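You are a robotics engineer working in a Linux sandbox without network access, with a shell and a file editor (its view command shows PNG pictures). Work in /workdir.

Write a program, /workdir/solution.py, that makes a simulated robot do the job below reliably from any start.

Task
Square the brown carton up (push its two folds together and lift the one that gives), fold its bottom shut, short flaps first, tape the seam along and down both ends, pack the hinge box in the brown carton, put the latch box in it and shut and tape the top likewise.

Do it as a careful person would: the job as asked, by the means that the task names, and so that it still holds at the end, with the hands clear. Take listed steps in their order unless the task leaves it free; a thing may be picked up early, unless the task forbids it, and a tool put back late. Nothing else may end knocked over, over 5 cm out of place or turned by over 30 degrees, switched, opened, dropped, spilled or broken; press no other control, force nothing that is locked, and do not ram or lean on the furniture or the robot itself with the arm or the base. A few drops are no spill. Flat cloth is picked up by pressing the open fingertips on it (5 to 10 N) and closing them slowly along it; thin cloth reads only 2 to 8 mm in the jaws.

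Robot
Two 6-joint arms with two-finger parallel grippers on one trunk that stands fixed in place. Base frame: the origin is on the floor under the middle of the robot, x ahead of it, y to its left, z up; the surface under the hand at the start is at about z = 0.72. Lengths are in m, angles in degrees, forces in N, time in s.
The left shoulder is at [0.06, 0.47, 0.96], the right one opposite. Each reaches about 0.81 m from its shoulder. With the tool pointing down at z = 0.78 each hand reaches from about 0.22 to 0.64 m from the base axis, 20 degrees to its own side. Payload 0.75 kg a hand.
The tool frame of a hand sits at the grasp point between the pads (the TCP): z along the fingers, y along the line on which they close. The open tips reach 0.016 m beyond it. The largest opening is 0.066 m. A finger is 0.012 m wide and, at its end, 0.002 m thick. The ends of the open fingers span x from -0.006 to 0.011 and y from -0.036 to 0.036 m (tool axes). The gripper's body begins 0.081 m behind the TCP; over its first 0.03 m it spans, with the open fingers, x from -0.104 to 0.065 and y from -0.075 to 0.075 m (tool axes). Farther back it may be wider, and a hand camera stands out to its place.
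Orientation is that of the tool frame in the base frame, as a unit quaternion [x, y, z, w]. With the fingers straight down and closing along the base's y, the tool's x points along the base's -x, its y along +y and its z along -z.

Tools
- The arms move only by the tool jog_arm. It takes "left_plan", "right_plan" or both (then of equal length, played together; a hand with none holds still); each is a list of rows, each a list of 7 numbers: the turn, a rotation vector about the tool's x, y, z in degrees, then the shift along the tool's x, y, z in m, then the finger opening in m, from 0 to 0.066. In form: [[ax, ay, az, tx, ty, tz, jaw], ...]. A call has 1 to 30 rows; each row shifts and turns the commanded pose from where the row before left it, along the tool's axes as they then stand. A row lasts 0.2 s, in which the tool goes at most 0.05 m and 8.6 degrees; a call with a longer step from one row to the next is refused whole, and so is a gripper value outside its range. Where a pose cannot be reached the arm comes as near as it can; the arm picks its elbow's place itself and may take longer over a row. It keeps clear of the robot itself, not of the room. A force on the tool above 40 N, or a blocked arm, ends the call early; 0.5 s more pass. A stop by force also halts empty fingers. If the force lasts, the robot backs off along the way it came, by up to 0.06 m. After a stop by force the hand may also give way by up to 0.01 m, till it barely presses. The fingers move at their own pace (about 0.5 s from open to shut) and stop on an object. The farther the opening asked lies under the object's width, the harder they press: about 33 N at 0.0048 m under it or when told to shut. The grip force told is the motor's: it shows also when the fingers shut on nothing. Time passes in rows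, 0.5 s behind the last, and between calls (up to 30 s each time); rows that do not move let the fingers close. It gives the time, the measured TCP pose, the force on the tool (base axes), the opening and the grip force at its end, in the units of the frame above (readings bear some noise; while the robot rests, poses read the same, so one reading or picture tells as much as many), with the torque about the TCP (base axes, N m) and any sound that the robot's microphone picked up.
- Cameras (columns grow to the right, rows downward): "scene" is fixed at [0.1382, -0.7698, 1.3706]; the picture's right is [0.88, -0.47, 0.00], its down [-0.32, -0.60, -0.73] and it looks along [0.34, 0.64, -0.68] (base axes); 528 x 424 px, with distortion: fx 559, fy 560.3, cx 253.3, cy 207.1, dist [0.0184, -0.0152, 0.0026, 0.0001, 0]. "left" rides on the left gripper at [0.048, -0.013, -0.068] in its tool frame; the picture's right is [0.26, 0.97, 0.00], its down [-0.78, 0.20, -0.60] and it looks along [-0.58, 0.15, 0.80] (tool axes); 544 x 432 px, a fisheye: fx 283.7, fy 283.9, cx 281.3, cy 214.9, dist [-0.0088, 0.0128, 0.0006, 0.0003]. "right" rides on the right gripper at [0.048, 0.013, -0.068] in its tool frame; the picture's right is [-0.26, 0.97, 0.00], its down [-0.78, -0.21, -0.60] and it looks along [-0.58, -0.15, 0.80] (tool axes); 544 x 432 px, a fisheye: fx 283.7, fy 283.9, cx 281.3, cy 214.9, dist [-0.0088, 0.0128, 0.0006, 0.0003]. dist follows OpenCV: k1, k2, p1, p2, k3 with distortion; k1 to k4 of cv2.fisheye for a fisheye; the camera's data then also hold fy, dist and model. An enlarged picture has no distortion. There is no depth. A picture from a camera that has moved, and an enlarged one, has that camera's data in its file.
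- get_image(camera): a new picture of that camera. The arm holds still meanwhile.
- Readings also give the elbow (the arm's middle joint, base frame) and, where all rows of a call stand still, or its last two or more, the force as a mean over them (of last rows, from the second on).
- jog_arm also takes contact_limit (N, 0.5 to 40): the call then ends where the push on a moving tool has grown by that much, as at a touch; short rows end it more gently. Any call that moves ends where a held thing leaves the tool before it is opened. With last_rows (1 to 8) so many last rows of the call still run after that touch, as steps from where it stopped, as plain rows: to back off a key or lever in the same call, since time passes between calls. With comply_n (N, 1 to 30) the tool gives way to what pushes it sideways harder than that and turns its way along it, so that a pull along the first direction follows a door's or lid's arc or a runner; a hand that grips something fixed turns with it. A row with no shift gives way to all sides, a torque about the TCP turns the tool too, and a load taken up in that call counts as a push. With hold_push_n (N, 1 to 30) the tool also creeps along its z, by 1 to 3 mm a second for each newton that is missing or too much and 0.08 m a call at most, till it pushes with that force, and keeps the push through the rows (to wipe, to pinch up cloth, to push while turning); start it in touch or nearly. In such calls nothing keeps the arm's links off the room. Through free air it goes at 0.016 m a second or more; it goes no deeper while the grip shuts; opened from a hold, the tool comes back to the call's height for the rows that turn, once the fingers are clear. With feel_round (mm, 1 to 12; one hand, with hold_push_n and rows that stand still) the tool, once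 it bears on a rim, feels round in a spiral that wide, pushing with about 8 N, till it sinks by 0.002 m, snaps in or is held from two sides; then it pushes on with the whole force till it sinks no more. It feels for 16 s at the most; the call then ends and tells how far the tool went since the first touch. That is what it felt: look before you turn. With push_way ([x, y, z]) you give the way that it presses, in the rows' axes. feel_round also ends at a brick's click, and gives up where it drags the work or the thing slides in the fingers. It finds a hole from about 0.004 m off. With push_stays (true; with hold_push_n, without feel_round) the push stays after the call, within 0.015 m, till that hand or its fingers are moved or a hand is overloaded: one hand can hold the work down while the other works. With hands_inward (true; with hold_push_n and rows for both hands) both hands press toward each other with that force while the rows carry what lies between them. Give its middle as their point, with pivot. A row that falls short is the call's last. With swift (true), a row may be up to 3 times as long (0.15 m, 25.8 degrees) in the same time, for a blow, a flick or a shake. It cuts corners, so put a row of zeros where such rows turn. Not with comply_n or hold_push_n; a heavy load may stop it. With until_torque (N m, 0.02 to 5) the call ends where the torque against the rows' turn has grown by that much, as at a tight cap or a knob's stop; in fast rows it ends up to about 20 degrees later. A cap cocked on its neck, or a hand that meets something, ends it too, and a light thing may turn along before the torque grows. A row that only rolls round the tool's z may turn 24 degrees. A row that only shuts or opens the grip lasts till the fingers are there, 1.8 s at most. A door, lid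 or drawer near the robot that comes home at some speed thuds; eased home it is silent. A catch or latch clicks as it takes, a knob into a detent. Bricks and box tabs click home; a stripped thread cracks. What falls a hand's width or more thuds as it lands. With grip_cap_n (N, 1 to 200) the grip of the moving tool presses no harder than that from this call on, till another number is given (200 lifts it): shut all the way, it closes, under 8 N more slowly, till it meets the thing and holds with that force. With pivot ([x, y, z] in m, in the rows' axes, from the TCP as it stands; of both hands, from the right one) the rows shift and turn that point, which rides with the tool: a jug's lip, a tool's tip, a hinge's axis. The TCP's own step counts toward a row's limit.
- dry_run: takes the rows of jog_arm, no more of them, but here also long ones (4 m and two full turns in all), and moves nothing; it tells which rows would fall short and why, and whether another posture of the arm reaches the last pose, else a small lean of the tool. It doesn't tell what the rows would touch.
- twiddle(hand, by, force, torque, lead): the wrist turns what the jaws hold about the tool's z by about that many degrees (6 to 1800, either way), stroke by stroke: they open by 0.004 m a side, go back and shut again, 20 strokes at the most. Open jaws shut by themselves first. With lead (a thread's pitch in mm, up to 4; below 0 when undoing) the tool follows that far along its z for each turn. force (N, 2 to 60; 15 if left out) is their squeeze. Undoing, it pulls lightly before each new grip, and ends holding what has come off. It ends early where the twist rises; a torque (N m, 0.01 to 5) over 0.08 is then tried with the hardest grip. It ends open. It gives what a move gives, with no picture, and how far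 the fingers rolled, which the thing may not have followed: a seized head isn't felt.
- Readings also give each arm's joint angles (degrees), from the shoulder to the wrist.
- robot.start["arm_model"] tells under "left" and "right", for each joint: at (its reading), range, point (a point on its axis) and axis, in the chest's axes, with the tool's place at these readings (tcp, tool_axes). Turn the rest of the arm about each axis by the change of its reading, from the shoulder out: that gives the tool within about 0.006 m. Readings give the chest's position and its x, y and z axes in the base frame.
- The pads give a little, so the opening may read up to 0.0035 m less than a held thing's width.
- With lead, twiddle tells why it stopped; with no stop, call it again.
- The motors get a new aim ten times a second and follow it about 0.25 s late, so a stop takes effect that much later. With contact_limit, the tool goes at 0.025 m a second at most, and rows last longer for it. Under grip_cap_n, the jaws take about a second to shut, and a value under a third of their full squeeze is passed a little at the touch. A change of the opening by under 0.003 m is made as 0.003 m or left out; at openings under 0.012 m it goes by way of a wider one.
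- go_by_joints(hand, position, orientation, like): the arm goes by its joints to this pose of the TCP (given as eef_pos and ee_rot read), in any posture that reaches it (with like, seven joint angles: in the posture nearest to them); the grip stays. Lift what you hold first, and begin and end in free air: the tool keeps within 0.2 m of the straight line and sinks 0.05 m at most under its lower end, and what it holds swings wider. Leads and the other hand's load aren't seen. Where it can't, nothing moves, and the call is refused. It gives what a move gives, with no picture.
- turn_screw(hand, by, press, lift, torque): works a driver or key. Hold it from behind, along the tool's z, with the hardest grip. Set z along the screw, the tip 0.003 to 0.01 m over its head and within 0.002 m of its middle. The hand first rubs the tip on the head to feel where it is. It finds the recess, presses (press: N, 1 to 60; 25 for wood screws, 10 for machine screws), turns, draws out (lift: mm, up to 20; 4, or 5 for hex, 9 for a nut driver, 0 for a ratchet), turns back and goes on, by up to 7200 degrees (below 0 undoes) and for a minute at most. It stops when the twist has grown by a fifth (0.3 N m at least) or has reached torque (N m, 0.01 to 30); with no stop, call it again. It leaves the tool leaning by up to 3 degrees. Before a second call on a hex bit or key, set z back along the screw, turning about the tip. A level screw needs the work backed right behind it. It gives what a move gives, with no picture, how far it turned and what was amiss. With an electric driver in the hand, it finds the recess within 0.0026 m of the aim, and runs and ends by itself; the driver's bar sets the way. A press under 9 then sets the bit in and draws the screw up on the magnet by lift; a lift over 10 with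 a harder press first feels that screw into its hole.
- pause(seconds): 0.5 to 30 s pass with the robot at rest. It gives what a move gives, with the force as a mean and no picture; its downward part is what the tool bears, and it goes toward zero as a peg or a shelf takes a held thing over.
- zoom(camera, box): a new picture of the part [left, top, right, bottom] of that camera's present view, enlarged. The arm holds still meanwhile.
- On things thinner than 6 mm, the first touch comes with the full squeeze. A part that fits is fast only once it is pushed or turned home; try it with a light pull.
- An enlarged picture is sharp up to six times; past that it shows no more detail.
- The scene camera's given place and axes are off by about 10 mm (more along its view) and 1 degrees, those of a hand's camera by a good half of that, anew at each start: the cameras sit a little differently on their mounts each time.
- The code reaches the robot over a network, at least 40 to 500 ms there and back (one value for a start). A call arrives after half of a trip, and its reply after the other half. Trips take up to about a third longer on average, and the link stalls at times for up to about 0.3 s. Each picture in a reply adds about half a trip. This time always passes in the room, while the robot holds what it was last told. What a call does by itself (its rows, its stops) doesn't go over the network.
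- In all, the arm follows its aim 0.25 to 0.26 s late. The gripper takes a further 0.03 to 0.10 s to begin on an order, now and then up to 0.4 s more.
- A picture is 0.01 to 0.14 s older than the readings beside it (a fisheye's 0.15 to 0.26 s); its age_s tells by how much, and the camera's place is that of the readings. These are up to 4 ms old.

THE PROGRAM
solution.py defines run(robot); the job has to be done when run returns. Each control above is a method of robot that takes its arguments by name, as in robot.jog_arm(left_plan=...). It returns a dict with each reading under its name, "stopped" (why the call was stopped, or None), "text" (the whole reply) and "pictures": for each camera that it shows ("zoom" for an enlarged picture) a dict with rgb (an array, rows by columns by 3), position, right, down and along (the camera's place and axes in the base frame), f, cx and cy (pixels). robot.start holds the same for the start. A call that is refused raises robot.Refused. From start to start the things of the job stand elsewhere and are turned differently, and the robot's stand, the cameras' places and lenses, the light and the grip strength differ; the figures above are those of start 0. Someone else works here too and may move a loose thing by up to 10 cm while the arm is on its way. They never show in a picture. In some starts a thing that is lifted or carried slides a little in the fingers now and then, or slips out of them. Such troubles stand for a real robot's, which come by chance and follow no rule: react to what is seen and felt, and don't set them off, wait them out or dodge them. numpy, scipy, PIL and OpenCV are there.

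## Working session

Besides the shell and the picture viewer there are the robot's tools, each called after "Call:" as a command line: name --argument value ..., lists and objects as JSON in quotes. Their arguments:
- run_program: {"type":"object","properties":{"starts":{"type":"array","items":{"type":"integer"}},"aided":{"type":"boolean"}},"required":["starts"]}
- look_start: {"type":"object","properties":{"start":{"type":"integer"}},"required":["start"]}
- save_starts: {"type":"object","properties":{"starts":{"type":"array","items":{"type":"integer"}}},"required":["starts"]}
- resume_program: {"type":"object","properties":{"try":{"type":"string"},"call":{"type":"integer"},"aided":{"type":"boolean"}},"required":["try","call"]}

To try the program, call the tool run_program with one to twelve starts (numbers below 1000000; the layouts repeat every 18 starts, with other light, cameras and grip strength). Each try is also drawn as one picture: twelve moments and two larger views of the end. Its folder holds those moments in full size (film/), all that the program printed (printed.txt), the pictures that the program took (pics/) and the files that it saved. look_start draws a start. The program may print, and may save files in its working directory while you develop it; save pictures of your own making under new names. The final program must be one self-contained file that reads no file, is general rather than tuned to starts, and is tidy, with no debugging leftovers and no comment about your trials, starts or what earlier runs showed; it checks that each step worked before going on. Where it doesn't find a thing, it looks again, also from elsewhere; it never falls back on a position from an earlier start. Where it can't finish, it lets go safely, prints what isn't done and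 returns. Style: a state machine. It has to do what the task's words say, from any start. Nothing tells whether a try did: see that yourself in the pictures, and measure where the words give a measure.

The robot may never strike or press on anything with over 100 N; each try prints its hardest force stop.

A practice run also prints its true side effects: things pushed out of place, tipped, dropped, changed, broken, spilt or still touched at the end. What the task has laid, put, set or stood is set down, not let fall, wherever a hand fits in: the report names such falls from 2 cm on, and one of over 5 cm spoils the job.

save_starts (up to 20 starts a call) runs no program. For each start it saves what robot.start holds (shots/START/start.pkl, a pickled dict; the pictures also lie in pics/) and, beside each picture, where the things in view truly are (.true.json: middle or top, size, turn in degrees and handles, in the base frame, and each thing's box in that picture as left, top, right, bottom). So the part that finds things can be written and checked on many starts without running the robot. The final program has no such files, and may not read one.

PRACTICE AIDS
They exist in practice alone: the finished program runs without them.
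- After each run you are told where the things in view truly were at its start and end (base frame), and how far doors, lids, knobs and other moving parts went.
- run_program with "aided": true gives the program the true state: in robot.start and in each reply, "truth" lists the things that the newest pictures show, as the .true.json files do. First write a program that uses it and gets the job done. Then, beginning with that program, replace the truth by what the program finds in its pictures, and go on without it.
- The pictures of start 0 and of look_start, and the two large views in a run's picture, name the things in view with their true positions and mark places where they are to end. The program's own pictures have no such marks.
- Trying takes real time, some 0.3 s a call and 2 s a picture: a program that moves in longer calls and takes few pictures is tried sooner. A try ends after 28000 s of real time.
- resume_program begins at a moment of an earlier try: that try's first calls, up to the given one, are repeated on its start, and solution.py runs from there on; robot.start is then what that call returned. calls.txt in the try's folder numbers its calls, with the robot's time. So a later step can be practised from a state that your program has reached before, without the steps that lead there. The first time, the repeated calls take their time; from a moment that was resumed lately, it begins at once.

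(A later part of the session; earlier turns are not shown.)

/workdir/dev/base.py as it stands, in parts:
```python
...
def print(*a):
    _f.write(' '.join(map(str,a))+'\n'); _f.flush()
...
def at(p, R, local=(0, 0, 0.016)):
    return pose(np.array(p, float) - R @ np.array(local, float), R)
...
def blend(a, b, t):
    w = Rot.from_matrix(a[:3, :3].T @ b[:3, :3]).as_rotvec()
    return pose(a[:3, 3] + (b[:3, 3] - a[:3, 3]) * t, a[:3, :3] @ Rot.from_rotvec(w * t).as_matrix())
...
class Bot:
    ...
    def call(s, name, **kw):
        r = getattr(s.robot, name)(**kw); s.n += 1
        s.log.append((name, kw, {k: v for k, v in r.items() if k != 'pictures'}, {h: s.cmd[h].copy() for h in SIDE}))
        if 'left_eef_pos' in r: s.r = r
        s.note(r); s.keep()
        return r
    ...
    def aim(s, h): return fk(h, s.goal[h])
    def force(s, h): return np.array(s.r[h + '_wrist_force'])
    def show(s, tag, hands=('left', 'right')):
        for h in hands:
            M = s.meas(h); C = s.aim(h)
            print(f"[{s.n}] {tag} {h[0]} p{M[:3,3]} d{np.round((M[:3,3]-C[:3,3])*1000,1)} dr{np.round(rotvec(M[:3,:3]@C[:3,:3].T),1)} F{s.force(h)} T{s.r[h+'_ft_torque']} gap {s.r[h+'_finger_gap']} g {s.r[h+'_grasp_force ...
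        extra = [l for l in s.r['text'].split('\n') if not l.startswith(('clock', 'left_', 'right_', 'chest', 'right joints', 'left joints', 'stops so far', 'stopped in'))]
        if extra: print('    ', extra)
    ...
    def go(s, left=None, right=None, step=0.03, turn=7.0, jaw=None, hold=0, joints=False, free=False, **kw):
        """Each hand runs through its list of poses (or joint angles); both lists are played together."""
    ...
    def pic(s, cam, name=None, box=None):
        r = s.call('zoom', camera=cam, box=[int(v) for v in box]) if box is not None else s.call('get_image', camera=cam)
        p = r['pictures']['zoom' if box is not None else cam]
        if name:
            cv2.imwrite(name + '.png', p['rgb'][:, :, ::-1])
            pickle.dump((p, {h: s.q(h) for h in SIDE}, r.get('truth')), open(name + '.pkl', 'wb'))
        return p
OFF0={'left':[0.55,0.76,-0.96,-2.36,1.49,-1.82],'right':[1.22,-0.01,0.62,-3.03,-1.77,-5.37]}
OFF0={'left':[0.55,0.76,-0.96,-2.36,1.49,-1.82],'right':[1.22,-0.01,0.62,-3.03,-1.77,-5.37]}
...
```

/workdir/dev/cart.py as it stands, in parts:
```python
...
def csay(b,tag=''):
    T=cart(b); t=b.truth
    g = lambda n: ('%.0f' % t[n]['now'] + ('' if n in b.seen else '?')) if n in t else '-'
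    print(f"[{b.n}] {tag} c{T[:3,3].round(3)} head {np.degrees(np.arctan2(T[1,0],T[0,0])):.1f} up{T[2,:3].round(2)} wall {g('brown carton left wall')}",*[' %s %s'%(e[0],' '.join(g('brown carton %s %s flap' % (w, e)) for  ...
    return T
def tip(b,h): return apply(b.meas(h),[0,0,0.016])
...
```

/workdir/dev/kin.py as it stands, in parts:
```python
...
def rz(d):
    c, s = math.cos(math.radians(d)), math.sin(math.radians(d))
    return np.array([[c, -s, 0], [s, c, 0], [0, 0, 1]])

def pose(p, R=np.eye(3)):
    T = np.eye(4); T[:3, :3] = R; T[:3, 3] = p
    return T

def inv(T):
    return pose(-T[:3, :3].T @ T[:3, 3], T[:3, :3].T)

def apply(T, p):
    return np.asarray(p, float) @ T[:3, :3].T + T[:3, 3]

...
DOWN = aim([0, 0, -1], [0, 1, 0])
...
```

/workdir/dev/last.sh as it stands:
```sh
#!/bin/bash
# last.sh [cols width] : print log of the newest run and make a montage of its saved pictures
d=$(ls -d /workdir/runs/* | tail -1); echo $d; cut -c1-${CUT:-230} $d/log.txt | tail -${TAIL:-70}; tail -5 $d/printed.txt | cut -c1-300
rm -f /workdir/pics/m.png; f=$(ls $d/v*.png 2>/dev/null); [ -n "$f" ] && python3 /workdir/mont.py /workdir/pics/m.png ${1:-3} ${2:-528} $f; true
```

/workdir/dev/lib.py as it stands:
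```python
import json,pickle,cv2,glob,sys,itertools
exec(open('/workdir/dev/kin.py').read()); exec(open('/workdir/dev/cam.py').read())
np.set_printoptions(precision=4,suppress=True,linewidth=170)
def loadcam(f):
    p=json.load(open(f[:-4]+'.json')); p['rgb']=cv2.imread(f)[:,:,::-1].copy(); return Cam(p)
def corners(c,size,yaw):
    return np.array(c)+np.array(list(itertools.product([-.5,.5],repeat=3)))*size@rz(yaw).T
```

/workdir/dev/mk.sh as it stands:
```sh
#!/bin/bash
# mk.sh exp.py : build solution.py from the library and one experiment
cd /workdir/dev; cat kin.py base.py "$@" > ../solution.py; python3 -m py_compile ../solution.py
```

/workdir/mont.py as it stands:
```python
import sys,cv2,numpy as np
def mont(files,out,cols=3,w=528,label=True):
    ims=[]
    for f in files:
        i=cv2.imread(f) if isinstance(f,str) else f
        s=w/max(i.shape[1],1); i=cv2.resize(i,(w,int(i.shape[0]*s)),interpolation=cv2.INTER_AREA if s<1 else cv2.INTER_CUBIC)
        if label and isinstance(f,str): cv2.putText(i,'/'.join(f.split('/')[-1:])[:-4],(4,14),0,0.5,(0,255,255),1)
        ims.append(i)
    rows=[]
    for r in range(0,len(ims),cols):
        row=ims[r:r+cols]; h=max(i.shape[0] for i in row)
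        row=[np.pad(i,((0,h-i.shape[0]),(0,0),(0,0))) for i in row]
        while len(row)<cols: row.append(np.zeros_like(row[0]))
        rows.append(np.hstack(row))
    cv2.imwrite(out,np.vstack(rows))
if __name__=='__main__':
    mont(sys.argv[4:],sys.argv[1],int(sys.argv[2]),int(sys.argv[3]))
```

View /workdir/runs/003_start0/leaf2_zoom.png

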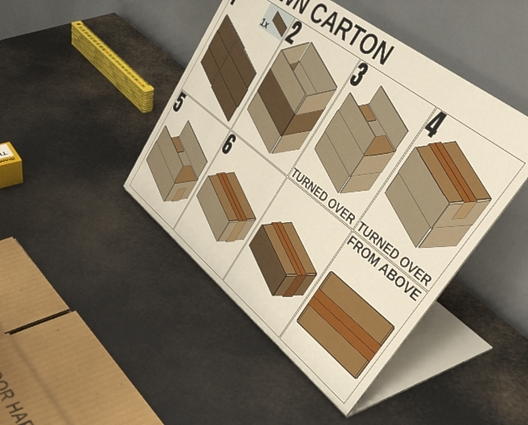

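View /workdir/runs/003_start0/gun2_zoom.png

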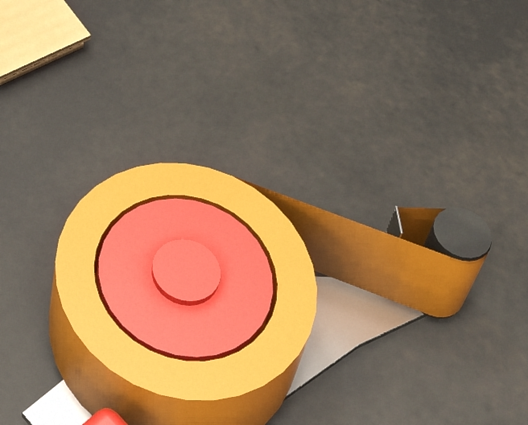

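View /workdir/runs/026_start0/film.png

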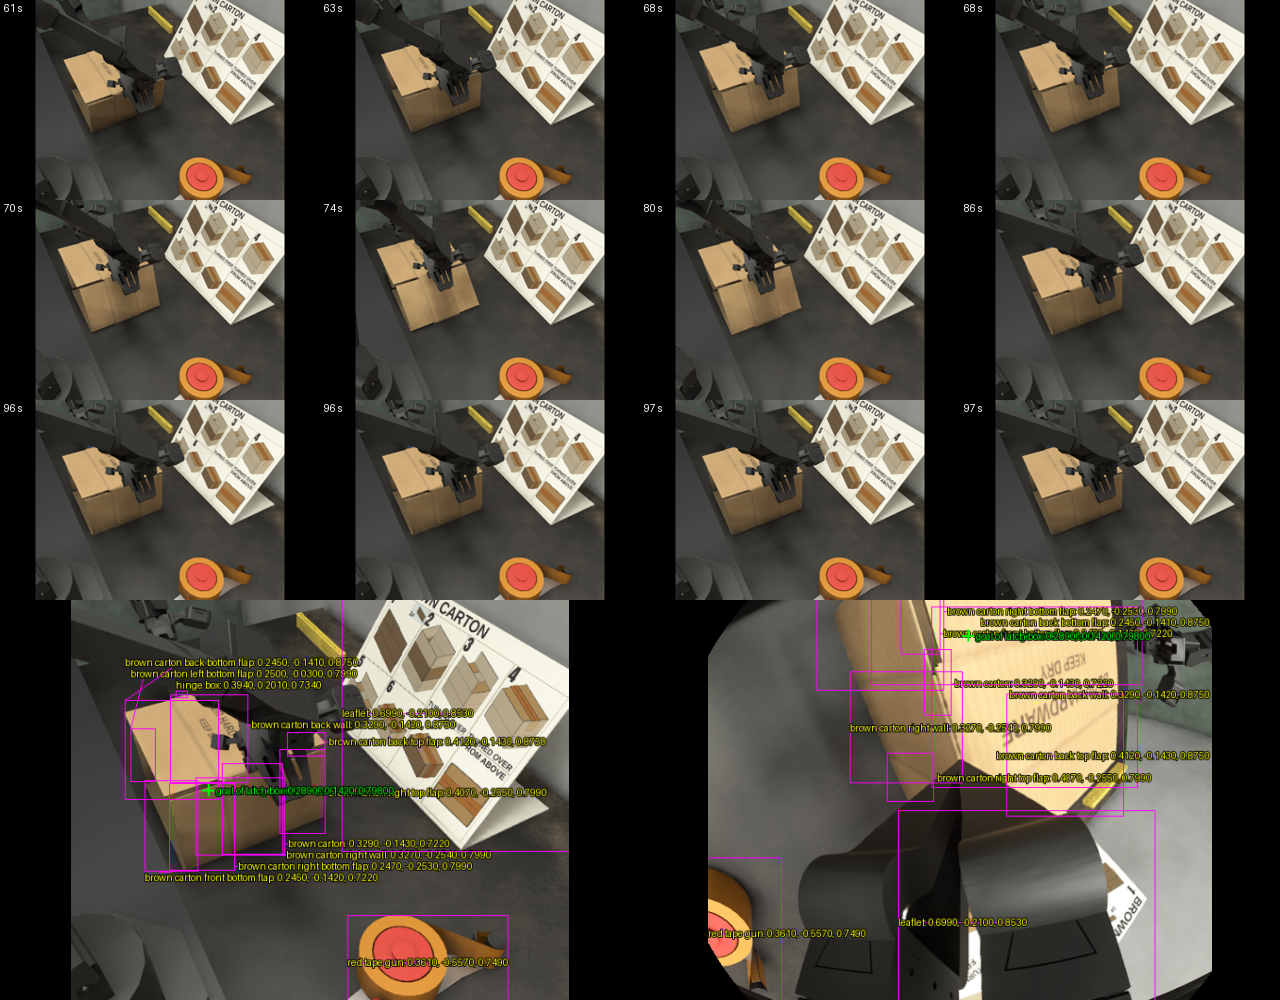

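```bash
cd /workdir; for r in 015 016 024 025 026; do echo "=== $r"; sed -n '/^def run/,$p' runs/${r}_start0/solution.py; done; cut -c1-200 runs/016_start0/log.txt | head -60; cut -c1-200 runs/026_start0/log.txt
```

```text
=== 015
def run(robot):
    b = Bot(robot,OFF0); b.restore('010_start0',4); x=0.32
    RR=aim([0,0.8,-1],[0,1,0.8]); RL=aim([0,-0.85,-1],[0,1,-0.85])
    ang=lambda: [b.truth['brown carton %s wall'%w]['now'] for w in('left','right','back')]
    tip=lambda h: apply(b.meas(h),[0,0,0.016])
    say=lambda t,r: print(b.n,t,tip('right'),tip('left'),b.force('right'),ang()[0],b.truth['brown carton']['centre'],b.truth['brown carton']['tilt'],r['stopped'] or '')
    zl,z=0.7228,0.728
    b.go(right=[at([x,-0.41,0.74],RR),at([x,-0.41,z],RR)],left=[at([x,-0.015,0.728],RL),at([x,-0.02,zl+.001],RL)],step=0.006,free=True)
    g=np.array([x,-0.402,z]); gl=np.array([x,-0.02,zl])
    for i in range(22):
        e=np.array([x,0,z])-tip('right'); el=np.array([x,0,zl])-tip('left')
        g+= [0.2*e[0],0.002,0.4*e[2]]; gl+=[0.2*el[0],-0.001,0.4*el[2]]
        r=b.go(right=at(g,RR),left=at(gl,RL),hold=1); say('in',r)
        if b.force('right')[1]<-20: break
    for i in range(14):
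        g+=[0,0,0.001 if i<6 else 0.003]
        r=b.go(right=at(g,RR),hold=1); say('up',r)
    b.pic('right','v1'); b.pic('left','v2'); b.pic('scene','v3')
    b.carton()
=== 016
def run(robot):
    b = Bot(robot,OFF0); b.restore('015_start0',29); x=0.323
    RR=aim([0,0.8,-1],[0,1,0.8]); RL=aim([0,-0.85,-1],[0,1,-0.85])
    ang=lambda: b.truth['brown carton left wall']['now']
    tip=lambda h: apply(b.meas(h),[0,0,0.016])
    say=lambda t,r: print(b.n,t,tip('right'),tip('left'),b.force('right'),b.force('left'),ang(),b.truth['brown carton']['centre'],b.truth['brown carton']['tilt'],r['stopped'] or '')
    arc=lambda t,r=0.15: np.array([x,-0.243-r*np.cos(np.radians(t)),0.7225+r*np.sin(np.radians(t))])
    print(apply(b.aim('right'),[0,0,0.016]),apply(b.aim('left'),[0,0,0.016]))
    b.pic('scene')
    for t in (22,30,45,60):
        r=b.go(right=at(arc(t,0.147)+[0,0.002,0],RR),left=at([x,-0.024,0.7228],RL),step=0.008); say(t,r)
    def release(t):
        r=b.go(right=at(arc(t,0.18)+[0,-0.02,0],RR),step=0.008); say('off',r)
        r=b.go(right=at(arc(t-30,0.19),RR),step=0.02); say('off',r)
        r=b.call('pause',seconds=3); say('later',r)
    release(60)
    b.pic('scene','v1')
    t=ang()
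    b.go(right=[at(arc(t-5,0.17),RR),at(arc(t,0.149),RR)],step=0.01)
    for t in (60,70,80,90):
        r=b.go(right=at(arc(t,0.148),RR),step=0.008); say(t,r)
    b.pic('scene','v2'); b.pic('right','v3'); b.pic('left','v4')
    release(90)
    b.pic('scene','v5'); b.carton()
=== 024
def run(robot):
    b = Bot(robot,OFF0); b.restore('016_start0',43); x=0.323
    RR=aim([0,0.8,-1],[0,1,0.8]); RL=aim([0,-0.85,-1],[0,1,-0.85])
    tip=lambda h: apply(b.meas(h),[0,0,0.016])
    A=lambda n: b.truth.get('brown carton '+n,{}).get('now')
    say=lambda t,r: print(b.n,t,tip('right'),tip('left'),b.force('right'),b.force('left'),'wall',A('left wall'),'flap',A('left top flap'),'F',A('front top flap'),'B',A('back top flap'),b.truth['brown carton']['centre'],b.truth['brown carton']['tilt'],r['stopped'] or '')
    b.pic('scene')
    def tool(head,pitch=15):
        z=rz(head)@ry(pitch)@[1,0,0]; R=aim(z,np.cross(z,[0,0,1]))
        return R if R[2,0]<0 else R@rz(180)
    r=b.go(left=[at([x,0.0,0.73],RL),at([x,0.04,0.82],RL)],step=0.015); say('off',r)
    hinge=np.array([0.327+0.042,-0.021,0.795])
    def P(a,r=0.05): return hinge+rz(-a)@[r,0.0045,0]
    r=b.go(left=at(P(0)+[0,0.04,0.0],tool(-95)),joints=True); say('at',r); b.show('at')
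    b.pic('scene','v0')
    for a,h,rad in ((0,-95,.05),(20,-100,.05),(45,-110,.05),(70,-120,.05),(90,-130,.045),(100,-138,.04),(112,-145,.04),(125,-150,.035)):
        r=b.go(left=at(P(a,rad),tool(h)),step=0.008,turn=4); say(a,r)
        if r['stopped']: break
    b.pic('scene','v1'); b.pic('left','v2')
    r=b.call('pause',seconds=5)
    r=b.go(left=b.aim('left')@pose([0,0,-0.07]),step=0.008); say('back',r)
    r=b.go(right=b.aim('right')@pose([0,0,-0.03]),step=0.004); say('free',r)
    r=b.call('pause',seconds=10); say('later',r)
    b.pic('scene','v3'); b.pic('left','v4'); b.carton()
=== 025
def run(robot):
    b = Bot(robot,OFF0)
    b.pic('scene','v0',box=[270,0,400,130]); b.pic('scene','v1',box=[370,30,520,180]); b.pic('scene','v2',box=[300,90,480,260])
=== 026
def run(robot):
    b = Bot(robot,OFF0); b.restore('016_start0',43); x=0.323
    RR=aim([0,0.8,-1],[0,1,0.8]); RL=aim([0,-0.85,-1],[0,1,-0.85])
    ang=lambda: b.truth['brown carton left wall']['now']
    tip=lambda h: apply(b.meas(h),[0,0,0.016])
    say=lambda t,r: print(b.n,t,tip('right'),tip('left'),b.force('right'),b.force('left'),ang(),b.truth['brown carton']['centre'],b.truth['brown carton']['tilt'],r['stopped'] or '')
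    arc=lambda t,r=0.15: np.array([x,-0.243-r*np.cos(np.radians(t)),0.7225+r*np.sin(np.radians(t))])
    b.pic('scene')
    r=b.go(left=[at([x,0.0,0.73],RL),at([x,0.09,0.80],RL)],step=0.015); say('off',r)
    for t in (95,100,110,120,130,138):
        r=b.go(right=at(arc(t,0.148),RR),step=0.008); say(t,r)
        if t in (110,138): b.pic('scene','v%d'%t)
    r=b.call('pause',seconds=3); say('held',r)
    for t in (120,105,90):
        r=b.go(right=at(arc(t,0.152),RR),step=0.008); say(t,r)
    r=b.go(right=at(arc(80,0.19),RR),step=0.008); say('off',r)
    r=b.call('pause',seconds=10); say('later',r)
    b.pic('scene','v5'); b.carton()
[ 0.3209 -0.382   0.7598] [ 0.3198 -0.03    0.7278]
31 22 [ 0.3222 -0.3828  0.7763] [ 0.3259 -0.0209  0.7211] [  2.2 -11.5  -5.5] [1.1 2.4 7.2] 21.3 [0.327, -0.132, 0.722] 0 
32 30 [ 0.3224 -0.3739  0.7953] [ 0.3259 -0.0206  0.7209] [ 6.3 -9.7 -5.2] [1.2 3.7 8. ] 29.3 [0.327, -0.132, 0.722] 0 
33 45 [ 0.3207 -0.3487  0.8269] [ 0.3254 -0.0192  0.7192] [-0.1 -4.9 -5.1] [1.6 2.8 8. ] 44.7 [0.327, -0.131, 0.722] 0 
34 60 [ 0.3237 -0.3179  0.8517] [ 0.3254 -0.0192  0.7192] [-0.2 -5.1 -4.1] [1.9 2.2 8. ] 60.1 [0.328, -0.131, 0.722] 0 
35 off [ 0.323  -0.3529  0.8792] [ 0.3253 -0.0193  0.7192] [ 1.3  1.6 -7.3] [2.  2.6 6.8] 13.9 [0.327, -0.132, 0.722] 0 
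36 off [ 0.3203 -0.405   0.8183] [ 0.3253 -0.0193  0.7192] [-7.2  1.5  4.8] [1.2 3.2 7. ] 13.9 [0.327, -0.132, 0.722] 0 
37 later [ 0.3216 -0.4065  0.8176] [ 0.3253 -0.0193  0.7192] [-5.2  1.7  3.3] [1.5 1.6 6.6] 13.9 [0.327, -0.132, 0.722] 0 
40 60 [ 0.3243 -0.3191  0.8504] [ 0.3264 -0.018   0.7191] [-0.4 -2.4 -7.8] [ 0.4  7.9 10.4] 58.9 [0.329, -0.13, 0.722] 0 
41 70 [ 0.3246 -0.295   0.8623] [ 0.3264 -0.018   0.7191] [ 0.5 -3.9 -3.1] [1.9 6.1 9.1] 69.6 [0.329, -0.13, 0.722] 0 
42 80 [ 0.3247 -0.2708  0.8699] [ 0.3264 -0.018   0.7191] [ 0.6 -3.  -4.4] [1.  5.3 9.2] 79.5 [0.329, -0.131, 0.723] 0 
43 90 [ 0.3247 -0.2442  0.8729] [ 0.3264 -0.0179  0.7191] [-8.8 -8.4  9.7] [0.6 4.7 5.7] 89.9 [0.329, -0.131, 0.723] 1 
47 off [ 0.3219 -0.2644  0.9016] [ 0.3264 -0.018   0.7191] [-0.2  0.8 -7.6] [0.4 6.6 9.1] 73.2 [0.327, -0.13, 0.738] 8 
48 off [ 0.3192 -0.3373  0.8867] [ 0.3262 -0.0181  0.7191] [-0.5  0.3  2.8] [0.7 6.1 9. ] 32.0 [0.327, -0.131, 0.722] 0 
49 later [ 0.3183 -0.3385  0.8858] [ 0.3262 -0.0181  0.7191] [0.2 2.2 2. ] [1.4 6.4 8.8] 32.0 [0.327, -0.131, 0.722] 0 
     [50]  c[0.327, -0.131, 0.722] yaw -91.0 tilt 0 wall 32 32 148 | bottom LRFB 0 -0 0 0 | top LRFB 0 -0 0? 0
45 off [ 0.3248 -0.242   0.8728] [0.3193 0.0912 0.7937] [-6.1 -4.8  8.9] [ 6.2 -7.6 -8.6] 90.1 [0.329, -0.131, 0.722] 0 
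46 95 [ 0.3246 -0.2296  0.8727] [0.3192 0.0919 0.7936] [-6.2 -4.9  8.4] [ 6.  -6.2 -8.1] 94.8 [0.329, -0.131, 0.722] 0 
47 100 [ 0.3244 -0.2164  0.8712] [0.3191 0.092  0.7937] [-6.2 -3.7  7.8] [ 5.8 -7.4 -8.2] 100.0 [0.329, -0.131, 0.722] 0 
48 110 [ 0.3242 -0.1904  0.8647] [0.3189 0.0922 0.7939] [-6.3 -4.1  7.7] [ 6.4 -6.5 -8.2] 110.2 [0.329, -0.131, 0.722] 0 
50 120 [ 0.3241 -0.166   0.8536] [0.3189 0.0924 0.7941] [-4.5 -2.7  8.7] [ 4.  -5.4 -7.3] 120.5 [0.329, -0.131, 0.722] 0 
51 130 [ 0.3233 -0.1468  0.837 ] [0.3191 0.0926 0.7942] [-5.4 -3.7  6.3] [ 4.2 -4.9 -6.5] 131.8 [0.33, -0.136, 0.722] 0 
52 138 [ 0.331  -0.1334  0.8306] [0.3191 0.0927 0.7944] [ -4.9 -11.4  18.7] [ 3.7 -5.  -7.6] 135.0 [0.329, -0.129, 0.722] 0 
54 held [ 0.3322 -0.1325  0.8308] [0.3189 0.0928 0.7953] [ -4.8 -10.1  18.4] [ 3.  -4.1 -6. ] 135.0 [0.329, -0.128, 0.722] 0 
55 120 [ 0.3201 -0.1689  0.8483] [0.3189 0.0928 0.7956] [ 8.3  4.7 -0.2] [ 3.7 -3.7 -5.9] 124.7 [0.329, -0.143, 0.722] 0 
56 105 [ 0.3209 -0.2057  0.866 ] [0.3189 0.0929 0.7958] [ 8.1  4.8 -1.2] [ 3.  -3.5 -5.3] 108.9 [0.329, -0.143, 0.722] 0 
57 90 [ 0.3208 -0.2425  0.8728] [0.319  0.0929 0.796 ] [ 7.5  5.2 -3.5] [ 3.6 -3.  -5.8] 94.5 [0.329, -0.143, 0.722] 0 
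58 off [ 0.3224 -0.2764  0.9091] [0.3191 0.0929 0.7964] [ 0.3  1.3 -7.7] [ 2.5 -2.9 -4.7] 90.3 [0.329, -0.143, 0.722] 0 
59 later [ 0.324  -0.2762  0.912 ] [0.3192 0.0927 0.7981] [ 4.1  1.9 -4.6] [ 2.1 -2.3 -3.9] 90.3 [0.329, -0.143, 0.722] 0 
     [60]  c[0.329, -0.143, 0.722] yaw -91.0 tilt 0 wall 90 90 90 | bottom LRFB 0 -0 0 0 | top LRFB 0 -0 0? 0
```

```bash
cd /workdir/dev; python3 lay.py
```

```text
0: C(0.32,-0.21,-90) hinge b(0.39,0.20,-170) latch b(0.44,0.10,175) leaflet(0.70,-0.21,-90) 
1: C(0.45,-0.21,-95) hinge b(0.26,0.11,26) latch b(0.46,0.14,-142) leaflet(0.71,-0.19,-104) red tap(0.39,-0.47,16) 
2: C(0.45,-0.14,-63) hinge b(0.29,0.15,-122) latch b(0.49,0.17,62) red tap(0.50,-0.40,3) leaflet(0.73,-0.05,-82) 
3: C(0.42,-0.28,-82) hinge b(0.35,0.05,33) latch b(0.49,0.14,-133) red tap(0.42,-0.61,-9) leaflet(0.70,-0.24,-101) 
4: C(0.32,-0.21,-90) hinge b(0.29,0.21,125) latch b(0.48,0.16,-110) leaflet(0.70,-0.21,-90) folding(0.73,0.26,-92) 
5: C(0.37,-0.21,-90) hinge b(0.29,0.06,-35) latch b(0.28,0.20,-126) red tap(0.40,-0.56,10) 
6: C(0.42,-0.26,-90) hinge b(0.41,0.12,110) latch b(0.56,0.01,130) red tap(0.45,-0.61,10) 
7: hinge b(0.35,0.10,70) latch b(0.46,0.12,69) leaflet(0.73,-0.31,-92) 
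8: C(0.45,-0.08,-69) hinge b(0.32,0.32,80) latch b(0.42,0.20,-90) 
9: C(0.39,-0.22,-77) hinge b(0.40,0.04,64) latch b(0.52,0.06,-109) leaflet(0.75,-0.27,-91) 
10: C(0.32,-0.13,-81) hinge b(0.29,0.14,69) latch b(0.58,0.05,-109) leaflet(0.72,-0.26,-89) 
11: C(0.29,-0.13,-81) hinge b(0.23,0.20,72) latch b(0.40,0.18,-114) leaflet(0.69,-0.26,-97) red tap(0.38,-0.52,36) 
12: C(0.48,-0.30,-72) hinge b(0.38,0.11,-113) latch b(0.34,-0.03,-12) red tap(0.45,-0.62,22) 
13: C(0.43,-0.28,-116) hinge b(0.30,0.11,-67) latch b(0.44,0.08,-69) leaflet(0.74,-0.22,-99) red tap(0.37,-0.62,-2) 
14: C(0.39,-0.20,-86) hinge b(0.33,0.21,45) latch b(0.46,0.12,118) red tap(0.50,-0.53,20) leaflet(0.79,-0.13,-93) 
15: C(0.48,-0.12,-96) hinge b(0.29,0.20,-111) latch b(0.48,0.15,143) 
16: C(0.44,-0.14,-94) hinge b(0.35,0.20,77) latch b(0.26,0.23,85) leaflet(0.75,-0.16,-90) 
17: C(0.36,-0.06,-112) hinge b(0.45,0.21,82) latch b(0.56,0.33,-9) leaflet(0.71,-0.09,-83) 
```

View /workdir/pics/m.png

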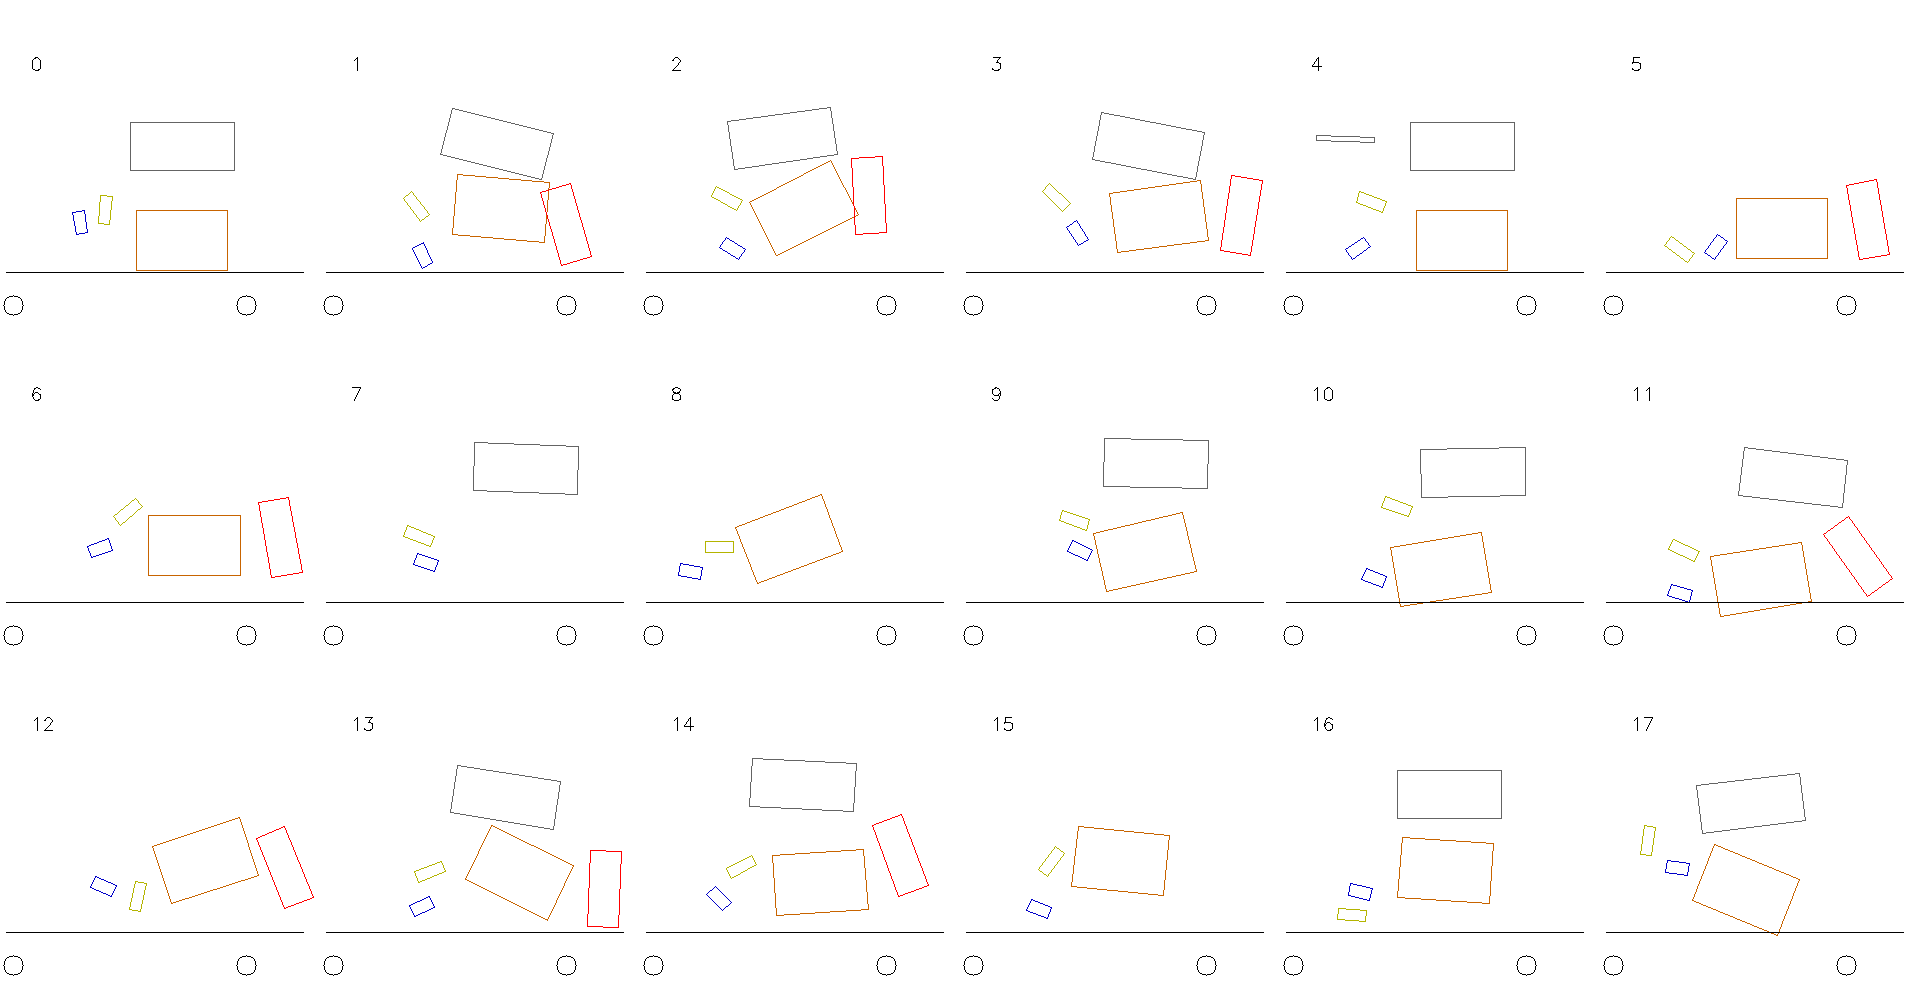

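```bash
cd /workdir; cut -c1-200 runs/015_start0/log.txt; for r in 017 018 019; do echo "=== $r"; sed -n '/^def run/,$p' runs/${r}_start0/solution.py | head -30; done; cat dev/e2.py | head -40
```

```text
6 in [ 0.3169 -0.3986  0.7265] [ 0.3188 -0.0195  0.7211] [ 3.8 -2.5  0.3] 2.0 [0.32, -0.135, 0.722] 0 
7 in [ 0.3163 -0.3963  0.7264] [ 0.3196 -0.0205  0.7222] [ 5.2 -1.6 -4.3] 2.0 [0.32, -0.135, 0.722] 0 
8 in [ 0.3153 -0.3947  0.7266] [ 0.3194 -0.022   0.7224] [-1.3  0.3 -7.7] 2.0 [0.321, -0.134, 0.722] 0 
9 in [ 0.3169 -0.3939  0.7276] [ 0.3194 -0.0221  0.7216] [-0.2 -3.7 -2.4] 2.0 [0.321, -0.133, 0.722] 0 
10 in [ 0.3182 -0.3938  0.728 ] [ 0.3198 -0.0222  0.7216] [-1.7 -7.3 -2. ] 2.0 [0.322, -0.133, 0.722] 0 
11 in [ 0.3201 -0.3938  0.728 ] [ 0.3202 -0.0221  0.7216] [-0.6 -9.2 -0.7] 2.0 [0.323, -0.133, 0.722] 0 
12 in [ 0.3215 -0.3936  0.7279] [ 0.3207 -0.0219  0.7216] [  1.7 -12.6   0.4] 2.4 [0.323, -0.133, 0.722] 0 
13 in [ 0.3224 -0.3933  0.7278] [ 0.3214 -0.0215  0.7216] [  2.3 -16.1  -1. ] 2.2 [0.324, -0.132, 0.722] 0 
14 in [ 0.3236 -0.3932  0.7275] [ 0.3226 -0.0213  0.7217] [  5.4 -19.6  -3. ] 2.1 [0.325, -0.132, 0.722] 0 
15 in [ 0.324  -0.3931  0.7272] [ 0.323  -0.0212  0.7217] [  5.4 -21.6  -2.8] 2.0 [0.326, -0.132, 0.722] 0 
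16 up [ 0.3243 -0.393   0.7289] [ 0.3234 -0.0213  0.7217] [  5.2 -22.6  -2.8] 2.7 [0.326, -0.132, 0.722] 0 
17 up [ 0.3235 -0.3931  0.7309] [ 0.3237 -0.0214  0.7217] [  3.7 -19.2  -8.3] 3.4 [0.326, -0.132, 0.722] 0 
18 up [ 0.322  -0.3928  0.7308] [ 0.3239 -0.0215  0.7218] [  1.3 -18.5  -7.6] 3.4 [0.326, -0.132, 0.722] 0 
19 up [ 0.3221 -0.3932  0.7316] [ 0.324  -0.0217  0.7217] [  3.6 -19.4  -8.5] 3.7 [0.326, -0.132, 0.722] 0 
20 up [ 0.3224 -0.3927  0.7332] [ 0.3242 -0.0217  0.7217] [  2.7 -18.3  -9.1] 4.3 [0.326, -0.132, 0.722] 0 
21 up [ 0.3224 -0.3928  0.7347] [ 0.3244 -0.0218  0.7217] [  1.3 -18.6  -7.4] 4.9 [0.326, -0.132, 0.722] 0 
22 up [ 0.3233 -0.3925  0.7382] [ 0.3248 -0.0216  0.7218] [  1.6 -19.3  -8.2] 6.1 [0.327, -0.132, 0.722] 0 
23 up [ 0.3235 -0.3923  0.7406] [ 0.3249 -0.0217  0.7218] [  5.  -20.2  -8.5] 7.1 [0.327, -0.132, 0.722] 0 
24 up [ 0.3238 -0.3917  0.7437] [ 0.3251 -0.0216  0.7218] [  5.2 -19.1  -8.9] 8.3 [0.327, -0.132, 0.722] 0 
25 up [ 0.3239 -0.3916  0.7469] [ 0.3252 -0.0216  0.7218] [  5.  -17.4  -8. ] 9.6 [0.327, -0.132, 0.722] 0 
26 up [ 0.3236 -0.391   0.7499] [ 0.3253 -0.0217  0.7218] [  4.7 -17.4  -7.9] 10.8 [0.327, -0.132, 0.722] 0 
27 up [ 0.3236 -0.3905  0.7532] [ 0.3251 -0.0217  0.7218] [  5.1 -15.2  -8.3] 12.1 [0.327, -0.133, 0.722] 0 
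28 up [ 0.3232 -0.3899  0.7554] [ 0.3252 -0.0218  0.7218] [  5.6 -15.6  -7.5] 13.0 [0.327, -0.133, 0.722] 0 
29 up [ 0.3226 -0.3894  0.7585] [ 0.3253 -0.0219  0.7218] [  5.2 -14.2  -7.3] 14.1 [0.327, -0.133, 0.722] 0 
     [32]  c[0.327, -0.133, 0.722] yaw -90.0 tilt 0 wall 14 14 166 | bottom LRFB 0 -0 0 0 | top LRFB 0 -0? 0? 0
=== 017
def run(robot):
    b = Bot(robot,OFF0); b.restore('016_start0',49); x=0.323
    RR=aim([0,0.8,-1],[0,1,0.8]); RL=aim([0,-0.85,-1],[0,1,-0.85])
    ang=lambda: b.truth['brown carton left wall']['now']
    tip=lambda h: apply(b.meas(h),[0,0,0.016])
    say=lambda t,r: print(b.n,t,tip('right'),tip('left'),b.force('right'),b.force('left'),ang(),b.truth['brown carton']['centre'],b.truth['brown carton']['tilt'],r['stopped'] or '')
    arc=lambda t,r=0.15: np.array([x,-0.241-r*np.cos(np.radians(t)),0.7225+r*np.sin(np.radians(t))])
    b.pic('scene')
    def cycle(top,wait):
        t=ang()
        b.go(right=[at(arc(t,0.19),RR),at(arc(t-2,0.165),RR),at(arc(t,0.149),RR)],step=0.015)
        r=b.go(right=[at(arc(a,0.149),RR) for a in np.linspace(t,top,8)],step=0.015); say('top',r)
        if wait: r=b.call('pause',seconds=wait); say('held',r)
        r=b.go(right=[at(arc(a,0.151),RR) for a in np.linspace(top,45,5)]+[at(arc(40,0.19),RR)],step=0.02); say('off',r)
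    cycle(89,0); cycle(89,0); cycle(89,30); cycle(89,30)
    r=b.call('pause',seconds=30); say('rest',r)
    b.pic('scene','v5'); b.carton()
=== 018
def run(robot):
    b = Bot(robot,OFF0)
    G=np.array([0.354,-0.556,0.749]); nose=G+rz(10)@[0.13,-0.02,0]
    V=[(G,ry(35)@DOWN,0.28,200),(nose,ry(35)@DOWN,0.17,110),(nose,rz(-70)@ry(-20)@DOWN,0.2,90),(G,rz(-90)@ry(-25)@DOWN,0.3,200),(G,rz(80)@ry(-25)@DOWN,0.3,200),(nose,rz(100)@ry(-25)@DOWN,0.2,90)]
    b.go(right=at([0.35,-0.45,1.0],DOWN))
    for i,(t,R,d,w) in enumerate(V):
        T=view('right',t,R,d); print(T[:3,3],ik('right',T,b.goal['right']))
        b.go(right=[shift(b.aim('right'),[0,0,0.06]),shift(T,[0,0,0.06]),T],joints=True,hold=2); b.show('v',['right'])
        b.pic('right','v%d'%i,box=[281-w,215-w*0.8,281+w,215+w*0.8])
        b.pic('right','w%d'%i)
    print(b.truth['red tape gun'])
=== 019
def run(robot):
    b = Bot(robot,OFF0)
    G=pose([0.354,-0.556,0.749],rz(10)); H=pose([-0.055,-0.017,-0.006],DOWN)
    T=G@H
    def gun(tag):
        t=b.truth.get('red tape gun'); E=b.meas('right')@inv(H)
        print(b.n,tag,t and (t['centre'],t['yaw'],t['tilt'],t['handles']),'exp',E[:3,3],apply(E,[-0.093,-0.017,0]),'gap',b.r['right_finger_gap'],b.r['right_grasp_force'],b.force('right'),b.r['right_ft_torque'],b.r['stopped'] or '')
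    b.go(right=[at([0.35,-0.45,0.98],DOWN),shift(T,[0,0,0.12])],joints=True,jaw={'right':0.05},free=True)
    b.pic('right','v0'); gun('over')
    b.go(right=T,step=0.02); gun('down')
    b.go(jaw={'right':0.0},hold=4); gun('shut'); b.pic('right','v1')
    b.go(right=shift(T,[0,0,0.03]),step=0.006); gun('lift')
    b.go(right=shift(T,[0.05,0.03,0.15]),step=0.02); gun('lift'); b.call('pause',seconds=5); gun('wait')
    b.pic('scene','v2')
    R=aim([0.5,0.87,0],[-0.87,0.5,0])
    U=pose([0.42,-0.25,1.05],R)
    b.go(right=[shift(T,[0.08,0.08,0.3]),U],joints=True,hold=2); gun('up'); b.show('up',['right'])
    b.pic('scene','v3'); b.pic('right','v4');  gun('up')
def run(robot):
    b = Bot(robot,OFF0)
    RL=aim([0,-0.85,-1],[0,1,-0.85]); RR=aim([0,0.0,-1],[0,1,0.0])
    x=0.32
    b.go(left=at([x,-0.01,0.85],RL),right=at([x,-0.41,0.85],RR),jaw={'left':0.0,'right':0.0},free=True); b.show('high')
    b.go(left=at([x,-0.015,0.74],RL),right=at([x,-0.41,0.74],RR),step=0.02,free=True); b.show('low')
    b.go(left=at([x,-0.015,0.726],RL),right=at([x,-0.41,0.724],RR),step=0.004); b.show('low')
    b.go(left=b.goal['left'],hold=6,hold_push_n=4,push_way=list(map(float,RL.T@[0,0,-1]))); b.show('touch',['left'])
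    b.go(right=at([x,-0.392,0.724],RR),step=0.004); b.show('in'); b.carton()
    way=list(map(float,RR.T@[0,1,0]))
    b.go(right=b.goal['right'],hold=8,hold_push_n=5,push_way=way); b.show('push'); b.carton()
    for f in (8,12,16,20,25):
        b.go(right=shift(b.aim('right'),[0,0,0.006]),step=0.001,hold_push_n=f,push_way=way); b.show('lift%d'%f,['right']); b.carton(); print(b.truth['brown carton left wall']['now'])
        if b.truth['brown carton left wall']['now']>6: break
    b.pic('left','v2'); b.pic('right','v3')
    b.pic('scene','v5'); b.carton()
```

```bash
cd /workdir/dev; cat > p1.py <<'EOF'
TABLE=0.72; UP=np.array([0,0,1.0])
def flat_true(b):
    t=b.truth['brown carton']; F=pose([*t['centre'][:2],0],rz(t['yaw']+90)); return F@pose([0,-0.075,0])
def yaw_of(T): return np.degrees(np.arctan2(T[1,0],T[0,0]))
def fold(a,m=180): return (a+m/2)%m-m/2
def park(b,name,spot):
    t=b.truth[name]; c=np.array(t['centre']); R=rz(fold(t['yaw']+40)-40)@DOWN
    b.go(left=[at([*c[:2],0.86],R)],joints=True,jaw={'left':0.066},free=True)
    b.go(left=at([*c[:2],0.727],R),step=0.02); b.go(jaw={'left':0.0},hold=4,grip_cap_n=200)
    print('grip',b.r['left_finger_gap'])
    b.go(left=[at([*c[:2],0.82],R),at([*spot,0.82],DOWN),at([*spot,0.728],DOWN)],step=0.02)
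    b.go(jaw={'left':0.066},hold=3); b.go(left=at([*spot,0.86],DOWN)); b.pic('left'); print(b.truth[name])
def drag(b,F,G):
    P=lambda F,s,z: at(apply(F,[0,0.11*s,z]),F[:3,:3]@DOWN)
    b.go(left=P(F,1,0.85),right=P(F,-1,0.85),joints=True,jaw={'left':0.05,'right':0.05},free=True)
    b.go(left=P(F,1,0.745),right=P(F,-1,0.745),step=0.02,free=True)
    b.go(left=P(F,1,0.726),right=P(F,-1,0.7275),step=0.005,hold=1); b.show('press')
    W=[blend(F,G,t) for t in np.linspace(0,1,9)[1:]]
    b.go(left=[P(w,1,0.726) for w in W],right=[P(w,-1,0.7275) for w in W],step=0.01); b.show('dragged')
    b.go(left=P(G,1,0.80),right=P(G,-1,0.80),step=0.02,jaw={'left':0.05,'right':0.05}); b.pic('scene'); F=flat_true(b); print('flat',F[:2,3],yaw_of(F))
    return F
RR=aim([0,0.8,-1],[0,1,0.8]); RL=aim([0,-0.85,-1],[0,1,-0.85])
def square(b,F):
    Q=F[:3,:3]; L=lambda y,z,x=0: at(apply(F,[x,y,z]),Q@RL); R=lambda y,z,x=0: at(apply(F,[x,y,z]),Q@RR)
    loc=lambda h: apply(inv(F),tip(b,h))
    ang=lambda: b.truth['brown carton left wall']['now']
    say=lambda t: print(b.n,t,loc('right'),loc('left'),b.force('right'),b.force('left'),ang(),apply(inv(F),b.truth['brown carton']['centre']),b.truth['brown carton']['tilt'],b.r['stopped'] or '')
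    b.go(left=L(0.205,0.78),right=R(-0.205,0.78),jaw={'left':0,'right':0},free=True)
    zl,z=0.7228,0.728
    b.go(left=[L(0.2,0.735),L(0.195,zl+.001)],right=[R(-0.2,0.74),R(-0.2,z)],step=0.006,free=True); say('low')
    g=np.array([0,-0.192,z]); gl=np.array([0,0.19,zl])
    for i in range(12):
        e=np.array([0,0,z])-loc('right'); el=np.array([0,0,zl])-loc('left')
        g+=[0.2*e[0],0.004,0.4*e[2]]; gl+=[0.2*el[0],-0.002,0.4*el[2]]
        b.go(right=R(g[1],g[2],g[0]),left=L(gl[1],gl[2],gl[0]),hold=1); say('in')
        if g[1]-loc('right')[1]>0.011: break
    yc=loc('right')[1]+0.1505; y0=g[1]; print('crease',yc)
    arc=lambda t,r: R(yc-r*np.cos(np.radians(t)),0.7225+r*np.sin(np.radians(t)),g[0])
    r0=yc-y0
    b.go(right=[R(g[1],g[2]+0.006,g[0]),arc(14,r0)],step=0.002); say('up')
    b.go(right=[arc(22,0.145),arc(30,0.147),arc(45,0.147)],left=L(0.186,zl),step=0.008); say(45)
    b.go(right=[arc(t,0.148) for t in (55,65,75,85)],step=0.008); say(85)
    b.go(left=[L(0.21,0.73),L(0.29,0.82)],step=0.015); say('off')
    for ts in ((95,105,115,125),(130,),(134,),(137,)):
        b.go(right=[arc(t,0.148) for t in ts],step=0.008); say(ts)
    b.call('pause',seconds=3)
    b.go(right=[arc(t,0.152) for t in (120,105,90)]+[arc(80,0.19)],step=0.008); say('off')
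def run(robot):
    b=Bot(robot,OFF0)
    park(b,'hinge box',(0.33,0.36)); park(b,'latch box',(0.47,0.36))
    b.pic('scene'); F=drag(b,flat_true(b),pose([0.41,-0.12,0]))
    square(b,F); b.pic('scene','v0'); csay(b,'tube')
EOF
./mk.sh cart.py p1.py
```

```text
(no output)
```

Call:
run_program --starts '[0]' --aided true

```text
start 0: the program crashed; ended at 31 s after 15 calls; force stops 0; side effects: none; picture: runs/032_start0/film.png
truly, at the start (base frame, m): brown carton middle [0.32, -0.135, 0.722], turned -90.0 degrees; hinge box middle [0.394, 0.201, 0.734], turned -170.0 degrees; brown carton inside top [0.28, -0.135, 0.798], turned -90.0 degrees; latch box middle [0.444, 0.1, 0.737], turned 175.0 degrees; brown carton left wall middle [0.32, -0.1, 0.728], turned to 2.0 degrees (shut 90.0, open 0.0); brown carton left top flap middle [0.4, -0.1, 0.728], turned to 0.0 degrees (shut 90.0, open 0.0); brown carton left bottom flap middle [0.24, -0.1, 0.728], turned to 0.0 degrees (shut 90.0, open 0.0); brown carton front top flap middle [0.404, -0.135, 0.722], turned to 0.0 degrees (shut 90.0, open 0.0); brown carton front bottom flap middle [0.236, -0.135, 0.722], turned to 0.0 degrees (shut 90.0, open 0.0); brown carton back wall middle [0.32, -0.285, 0.731], turned to 178.0 degrees (shut 90.0, open 0.0); brown carton back top flap middle [0.404, -0.285, 0.731], turned to 0.0 degrees (shut 90.0, open 0.0); brown carton back bottom flap middle [0.236, -0.285, 0.731], turned to 0.0 degrees (shut 90.0, open 0.0); brown carton right wall middle [0.32, -0.32, 0.724], turned to 2.0 degrees (shut 90.0, open 0.0); brown carton right top flap middle [0.4, -0.32, 0.724], turned to -0.0 degrees (shut 90.0, open 0.0); brown carton right bottom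 flap middle [0.24, -0.32, 0.724], turned to -0.0 degrees (shut 90.0, open 0.0); leaflet middle [0.699, -0.21, 0.853], turned -90.0 degrees
truly, at the end (base frame, m): hinge box middle [0.33, 0.357, 0.734], turned -180.0 degrees; brown carton inside top [0.28, -0.135, 0.798], turned -90.0 degrees; latch box middle [0.468, 0.355, 0.737], turned -180.0 degrees; brown carton left wall middle [0.32, -0.1, 0.728], turned to 2.0 degrees (shut 90.0, open 0.0); folding rule middle [0.73, 0.26, 0.737], turned -92.0 degrees; brown carton left top flap middle [0.4, -0.1, 0.728], turned to 0.0 degrees (shut 90.0, open 0.0); brown carton left bottom flap middle [0.24, -0.1, 0.728], turned to 0.0 degrees (shut 90.0, open 0.0); brown carton front top flap middle [0.404, -0.135, 0.722], turned to 0.0 degrees (shut 90.0, open 0.0); brown carton front bottom flap middle [0.236, -0.135, 0.722], turned to 0.0 degrees (shut 90.0, open 0.0); brown carton back wall middle [0.32, -0.285, 0.731], turned to 178.0 degrees (shut 90.0, open 0.0); brown carton back top flap middle [0.404, -0.285, 0.731], turned to 0.0 degrees (shut 90.0, open 0.0); brown carton back bottom flap middle [0.236, -0.285, 0.731], turned to 0.0 degrees (shut 90.0, open 0.0); brown carton right wall middle [0.32, -0.32, 0.724], turned to 2.0 degrees (shut 90.0, open 0.0); brown carton right top flap middle [0.4, -0.32, 0.724], turned to -0.0 degrees (shut 90.0, open 0.0); brown carton right bottom flap middle [0.24, -0.32, 0.724], turned to -0.0 degrees (shut 90.0, open 0.0); leaflet middle [0.699, -0.21, 0.853], turned -90.0 degrees
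truly, parts that move: brown carton left wall turns from 90 (shut) to 0 (open) degrees: 2 at the start, 2 to 2 on the way, 2 at the end; brown carton left top flap turns from 90 (shut) to 0 (open) degrees: 0 at the start, 0 to 0 on the way, 0 at the end; brown carton left bottom flap turns from 90 (shut) to 0 (open) degrees: 0 at the start, 0 to 0 on the way, 0 at the end; brown carton front top flap turns from 90 (shut) to 0 (open) degrees: 0 at the start, 0 to 0 on the way, 0 at the end; brown carton front bottom flap turns from 90 (shut) to 0 (open) degrees: 0 at the start, 0 to 0 on the way, 0 at the end; brown carton back wall turns from 90 (shut) to 0 (open) degrees: 178 at the start, 178 to 178 on the way, 178 at the end; brown carton back top flap turns from 90 (shut) to 0 (open) degrees: 0 at the start, 0 to 0 on the way, 0 at the end; brown carton back bottom flap turns from 90 (shut) to 0 (open) degrees: 0 at the start, 0 to 0 on the way, 0 at the end
Traceback (most recent call last):
  File "solution.py", line 288, in run
    b.pic('scene'); F=drag(b,flat_true(b),pose([0.41,-0.12,0]))
                      ~~~~^^^^^^^^^^^^^^^^^^^^^^^^^^^^^^^^^^^^^
  File "solution.py", line 252, in drag
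    b.go(left=P(F,1,0.85),right=P(F,-1,0.85),joints=True,jaw={'left':0.05,'right':0.05},free=True)
    ~~~~^^^^^^^^^^^^^^^^^^^^^^^^^^^^^^^^^^^^^^^^^^^^^^^^^^^^^^^^^^^^^^^^^^^^^^^^^^^^^^^^^^^^^^^^^^
  File "solution.py", line 161, in go
    if b.ndim == 1: way[h] = lambda t, h=h, a=a, b=b: a + (b - a) * t
       ^^^^^^
AttributeError: 'NoneType' object has no attribute 'ndim'
```

```bash
cd /workdir/dev; ./last.sh
```

```text
/workdir/runs/032_start0
grip 0.0476
{'name': 'hinge box', 'centre': [0.33, 0.357, 0.734], 'size': [0.09, 0.048, 0.028], 'yaw': -180.0, 'tilt': 0, 'foot_top_z': [0.72, 0.748]}
grip 0.0445
{'name': 'latch box', 'centre': [0.468, 0.355, 0.737], 'size': [0.115, 0.045, 0.034], 'yaw': -180.0, 'tilt': 0, 'foot_top_z': [0.72, 0.754]}
    ~~~~^^^^^^^^^^^^^^^^^^^^^^^^^^^^^^^^^^^^^^^^^^^^^^^^^^^^^^^^^^^^^^^^^^^^^^^^^^^^^^^^^^^^^^^^^^
  File "solution.py", line 161, in go
    if b.ndim == 1: way[h] = lambda t, h=h, a=a, b=b: a + (b - a) * t
       ^^^^^^
AttributeError: 'NoneType' object has no attribute 'ndim'
```

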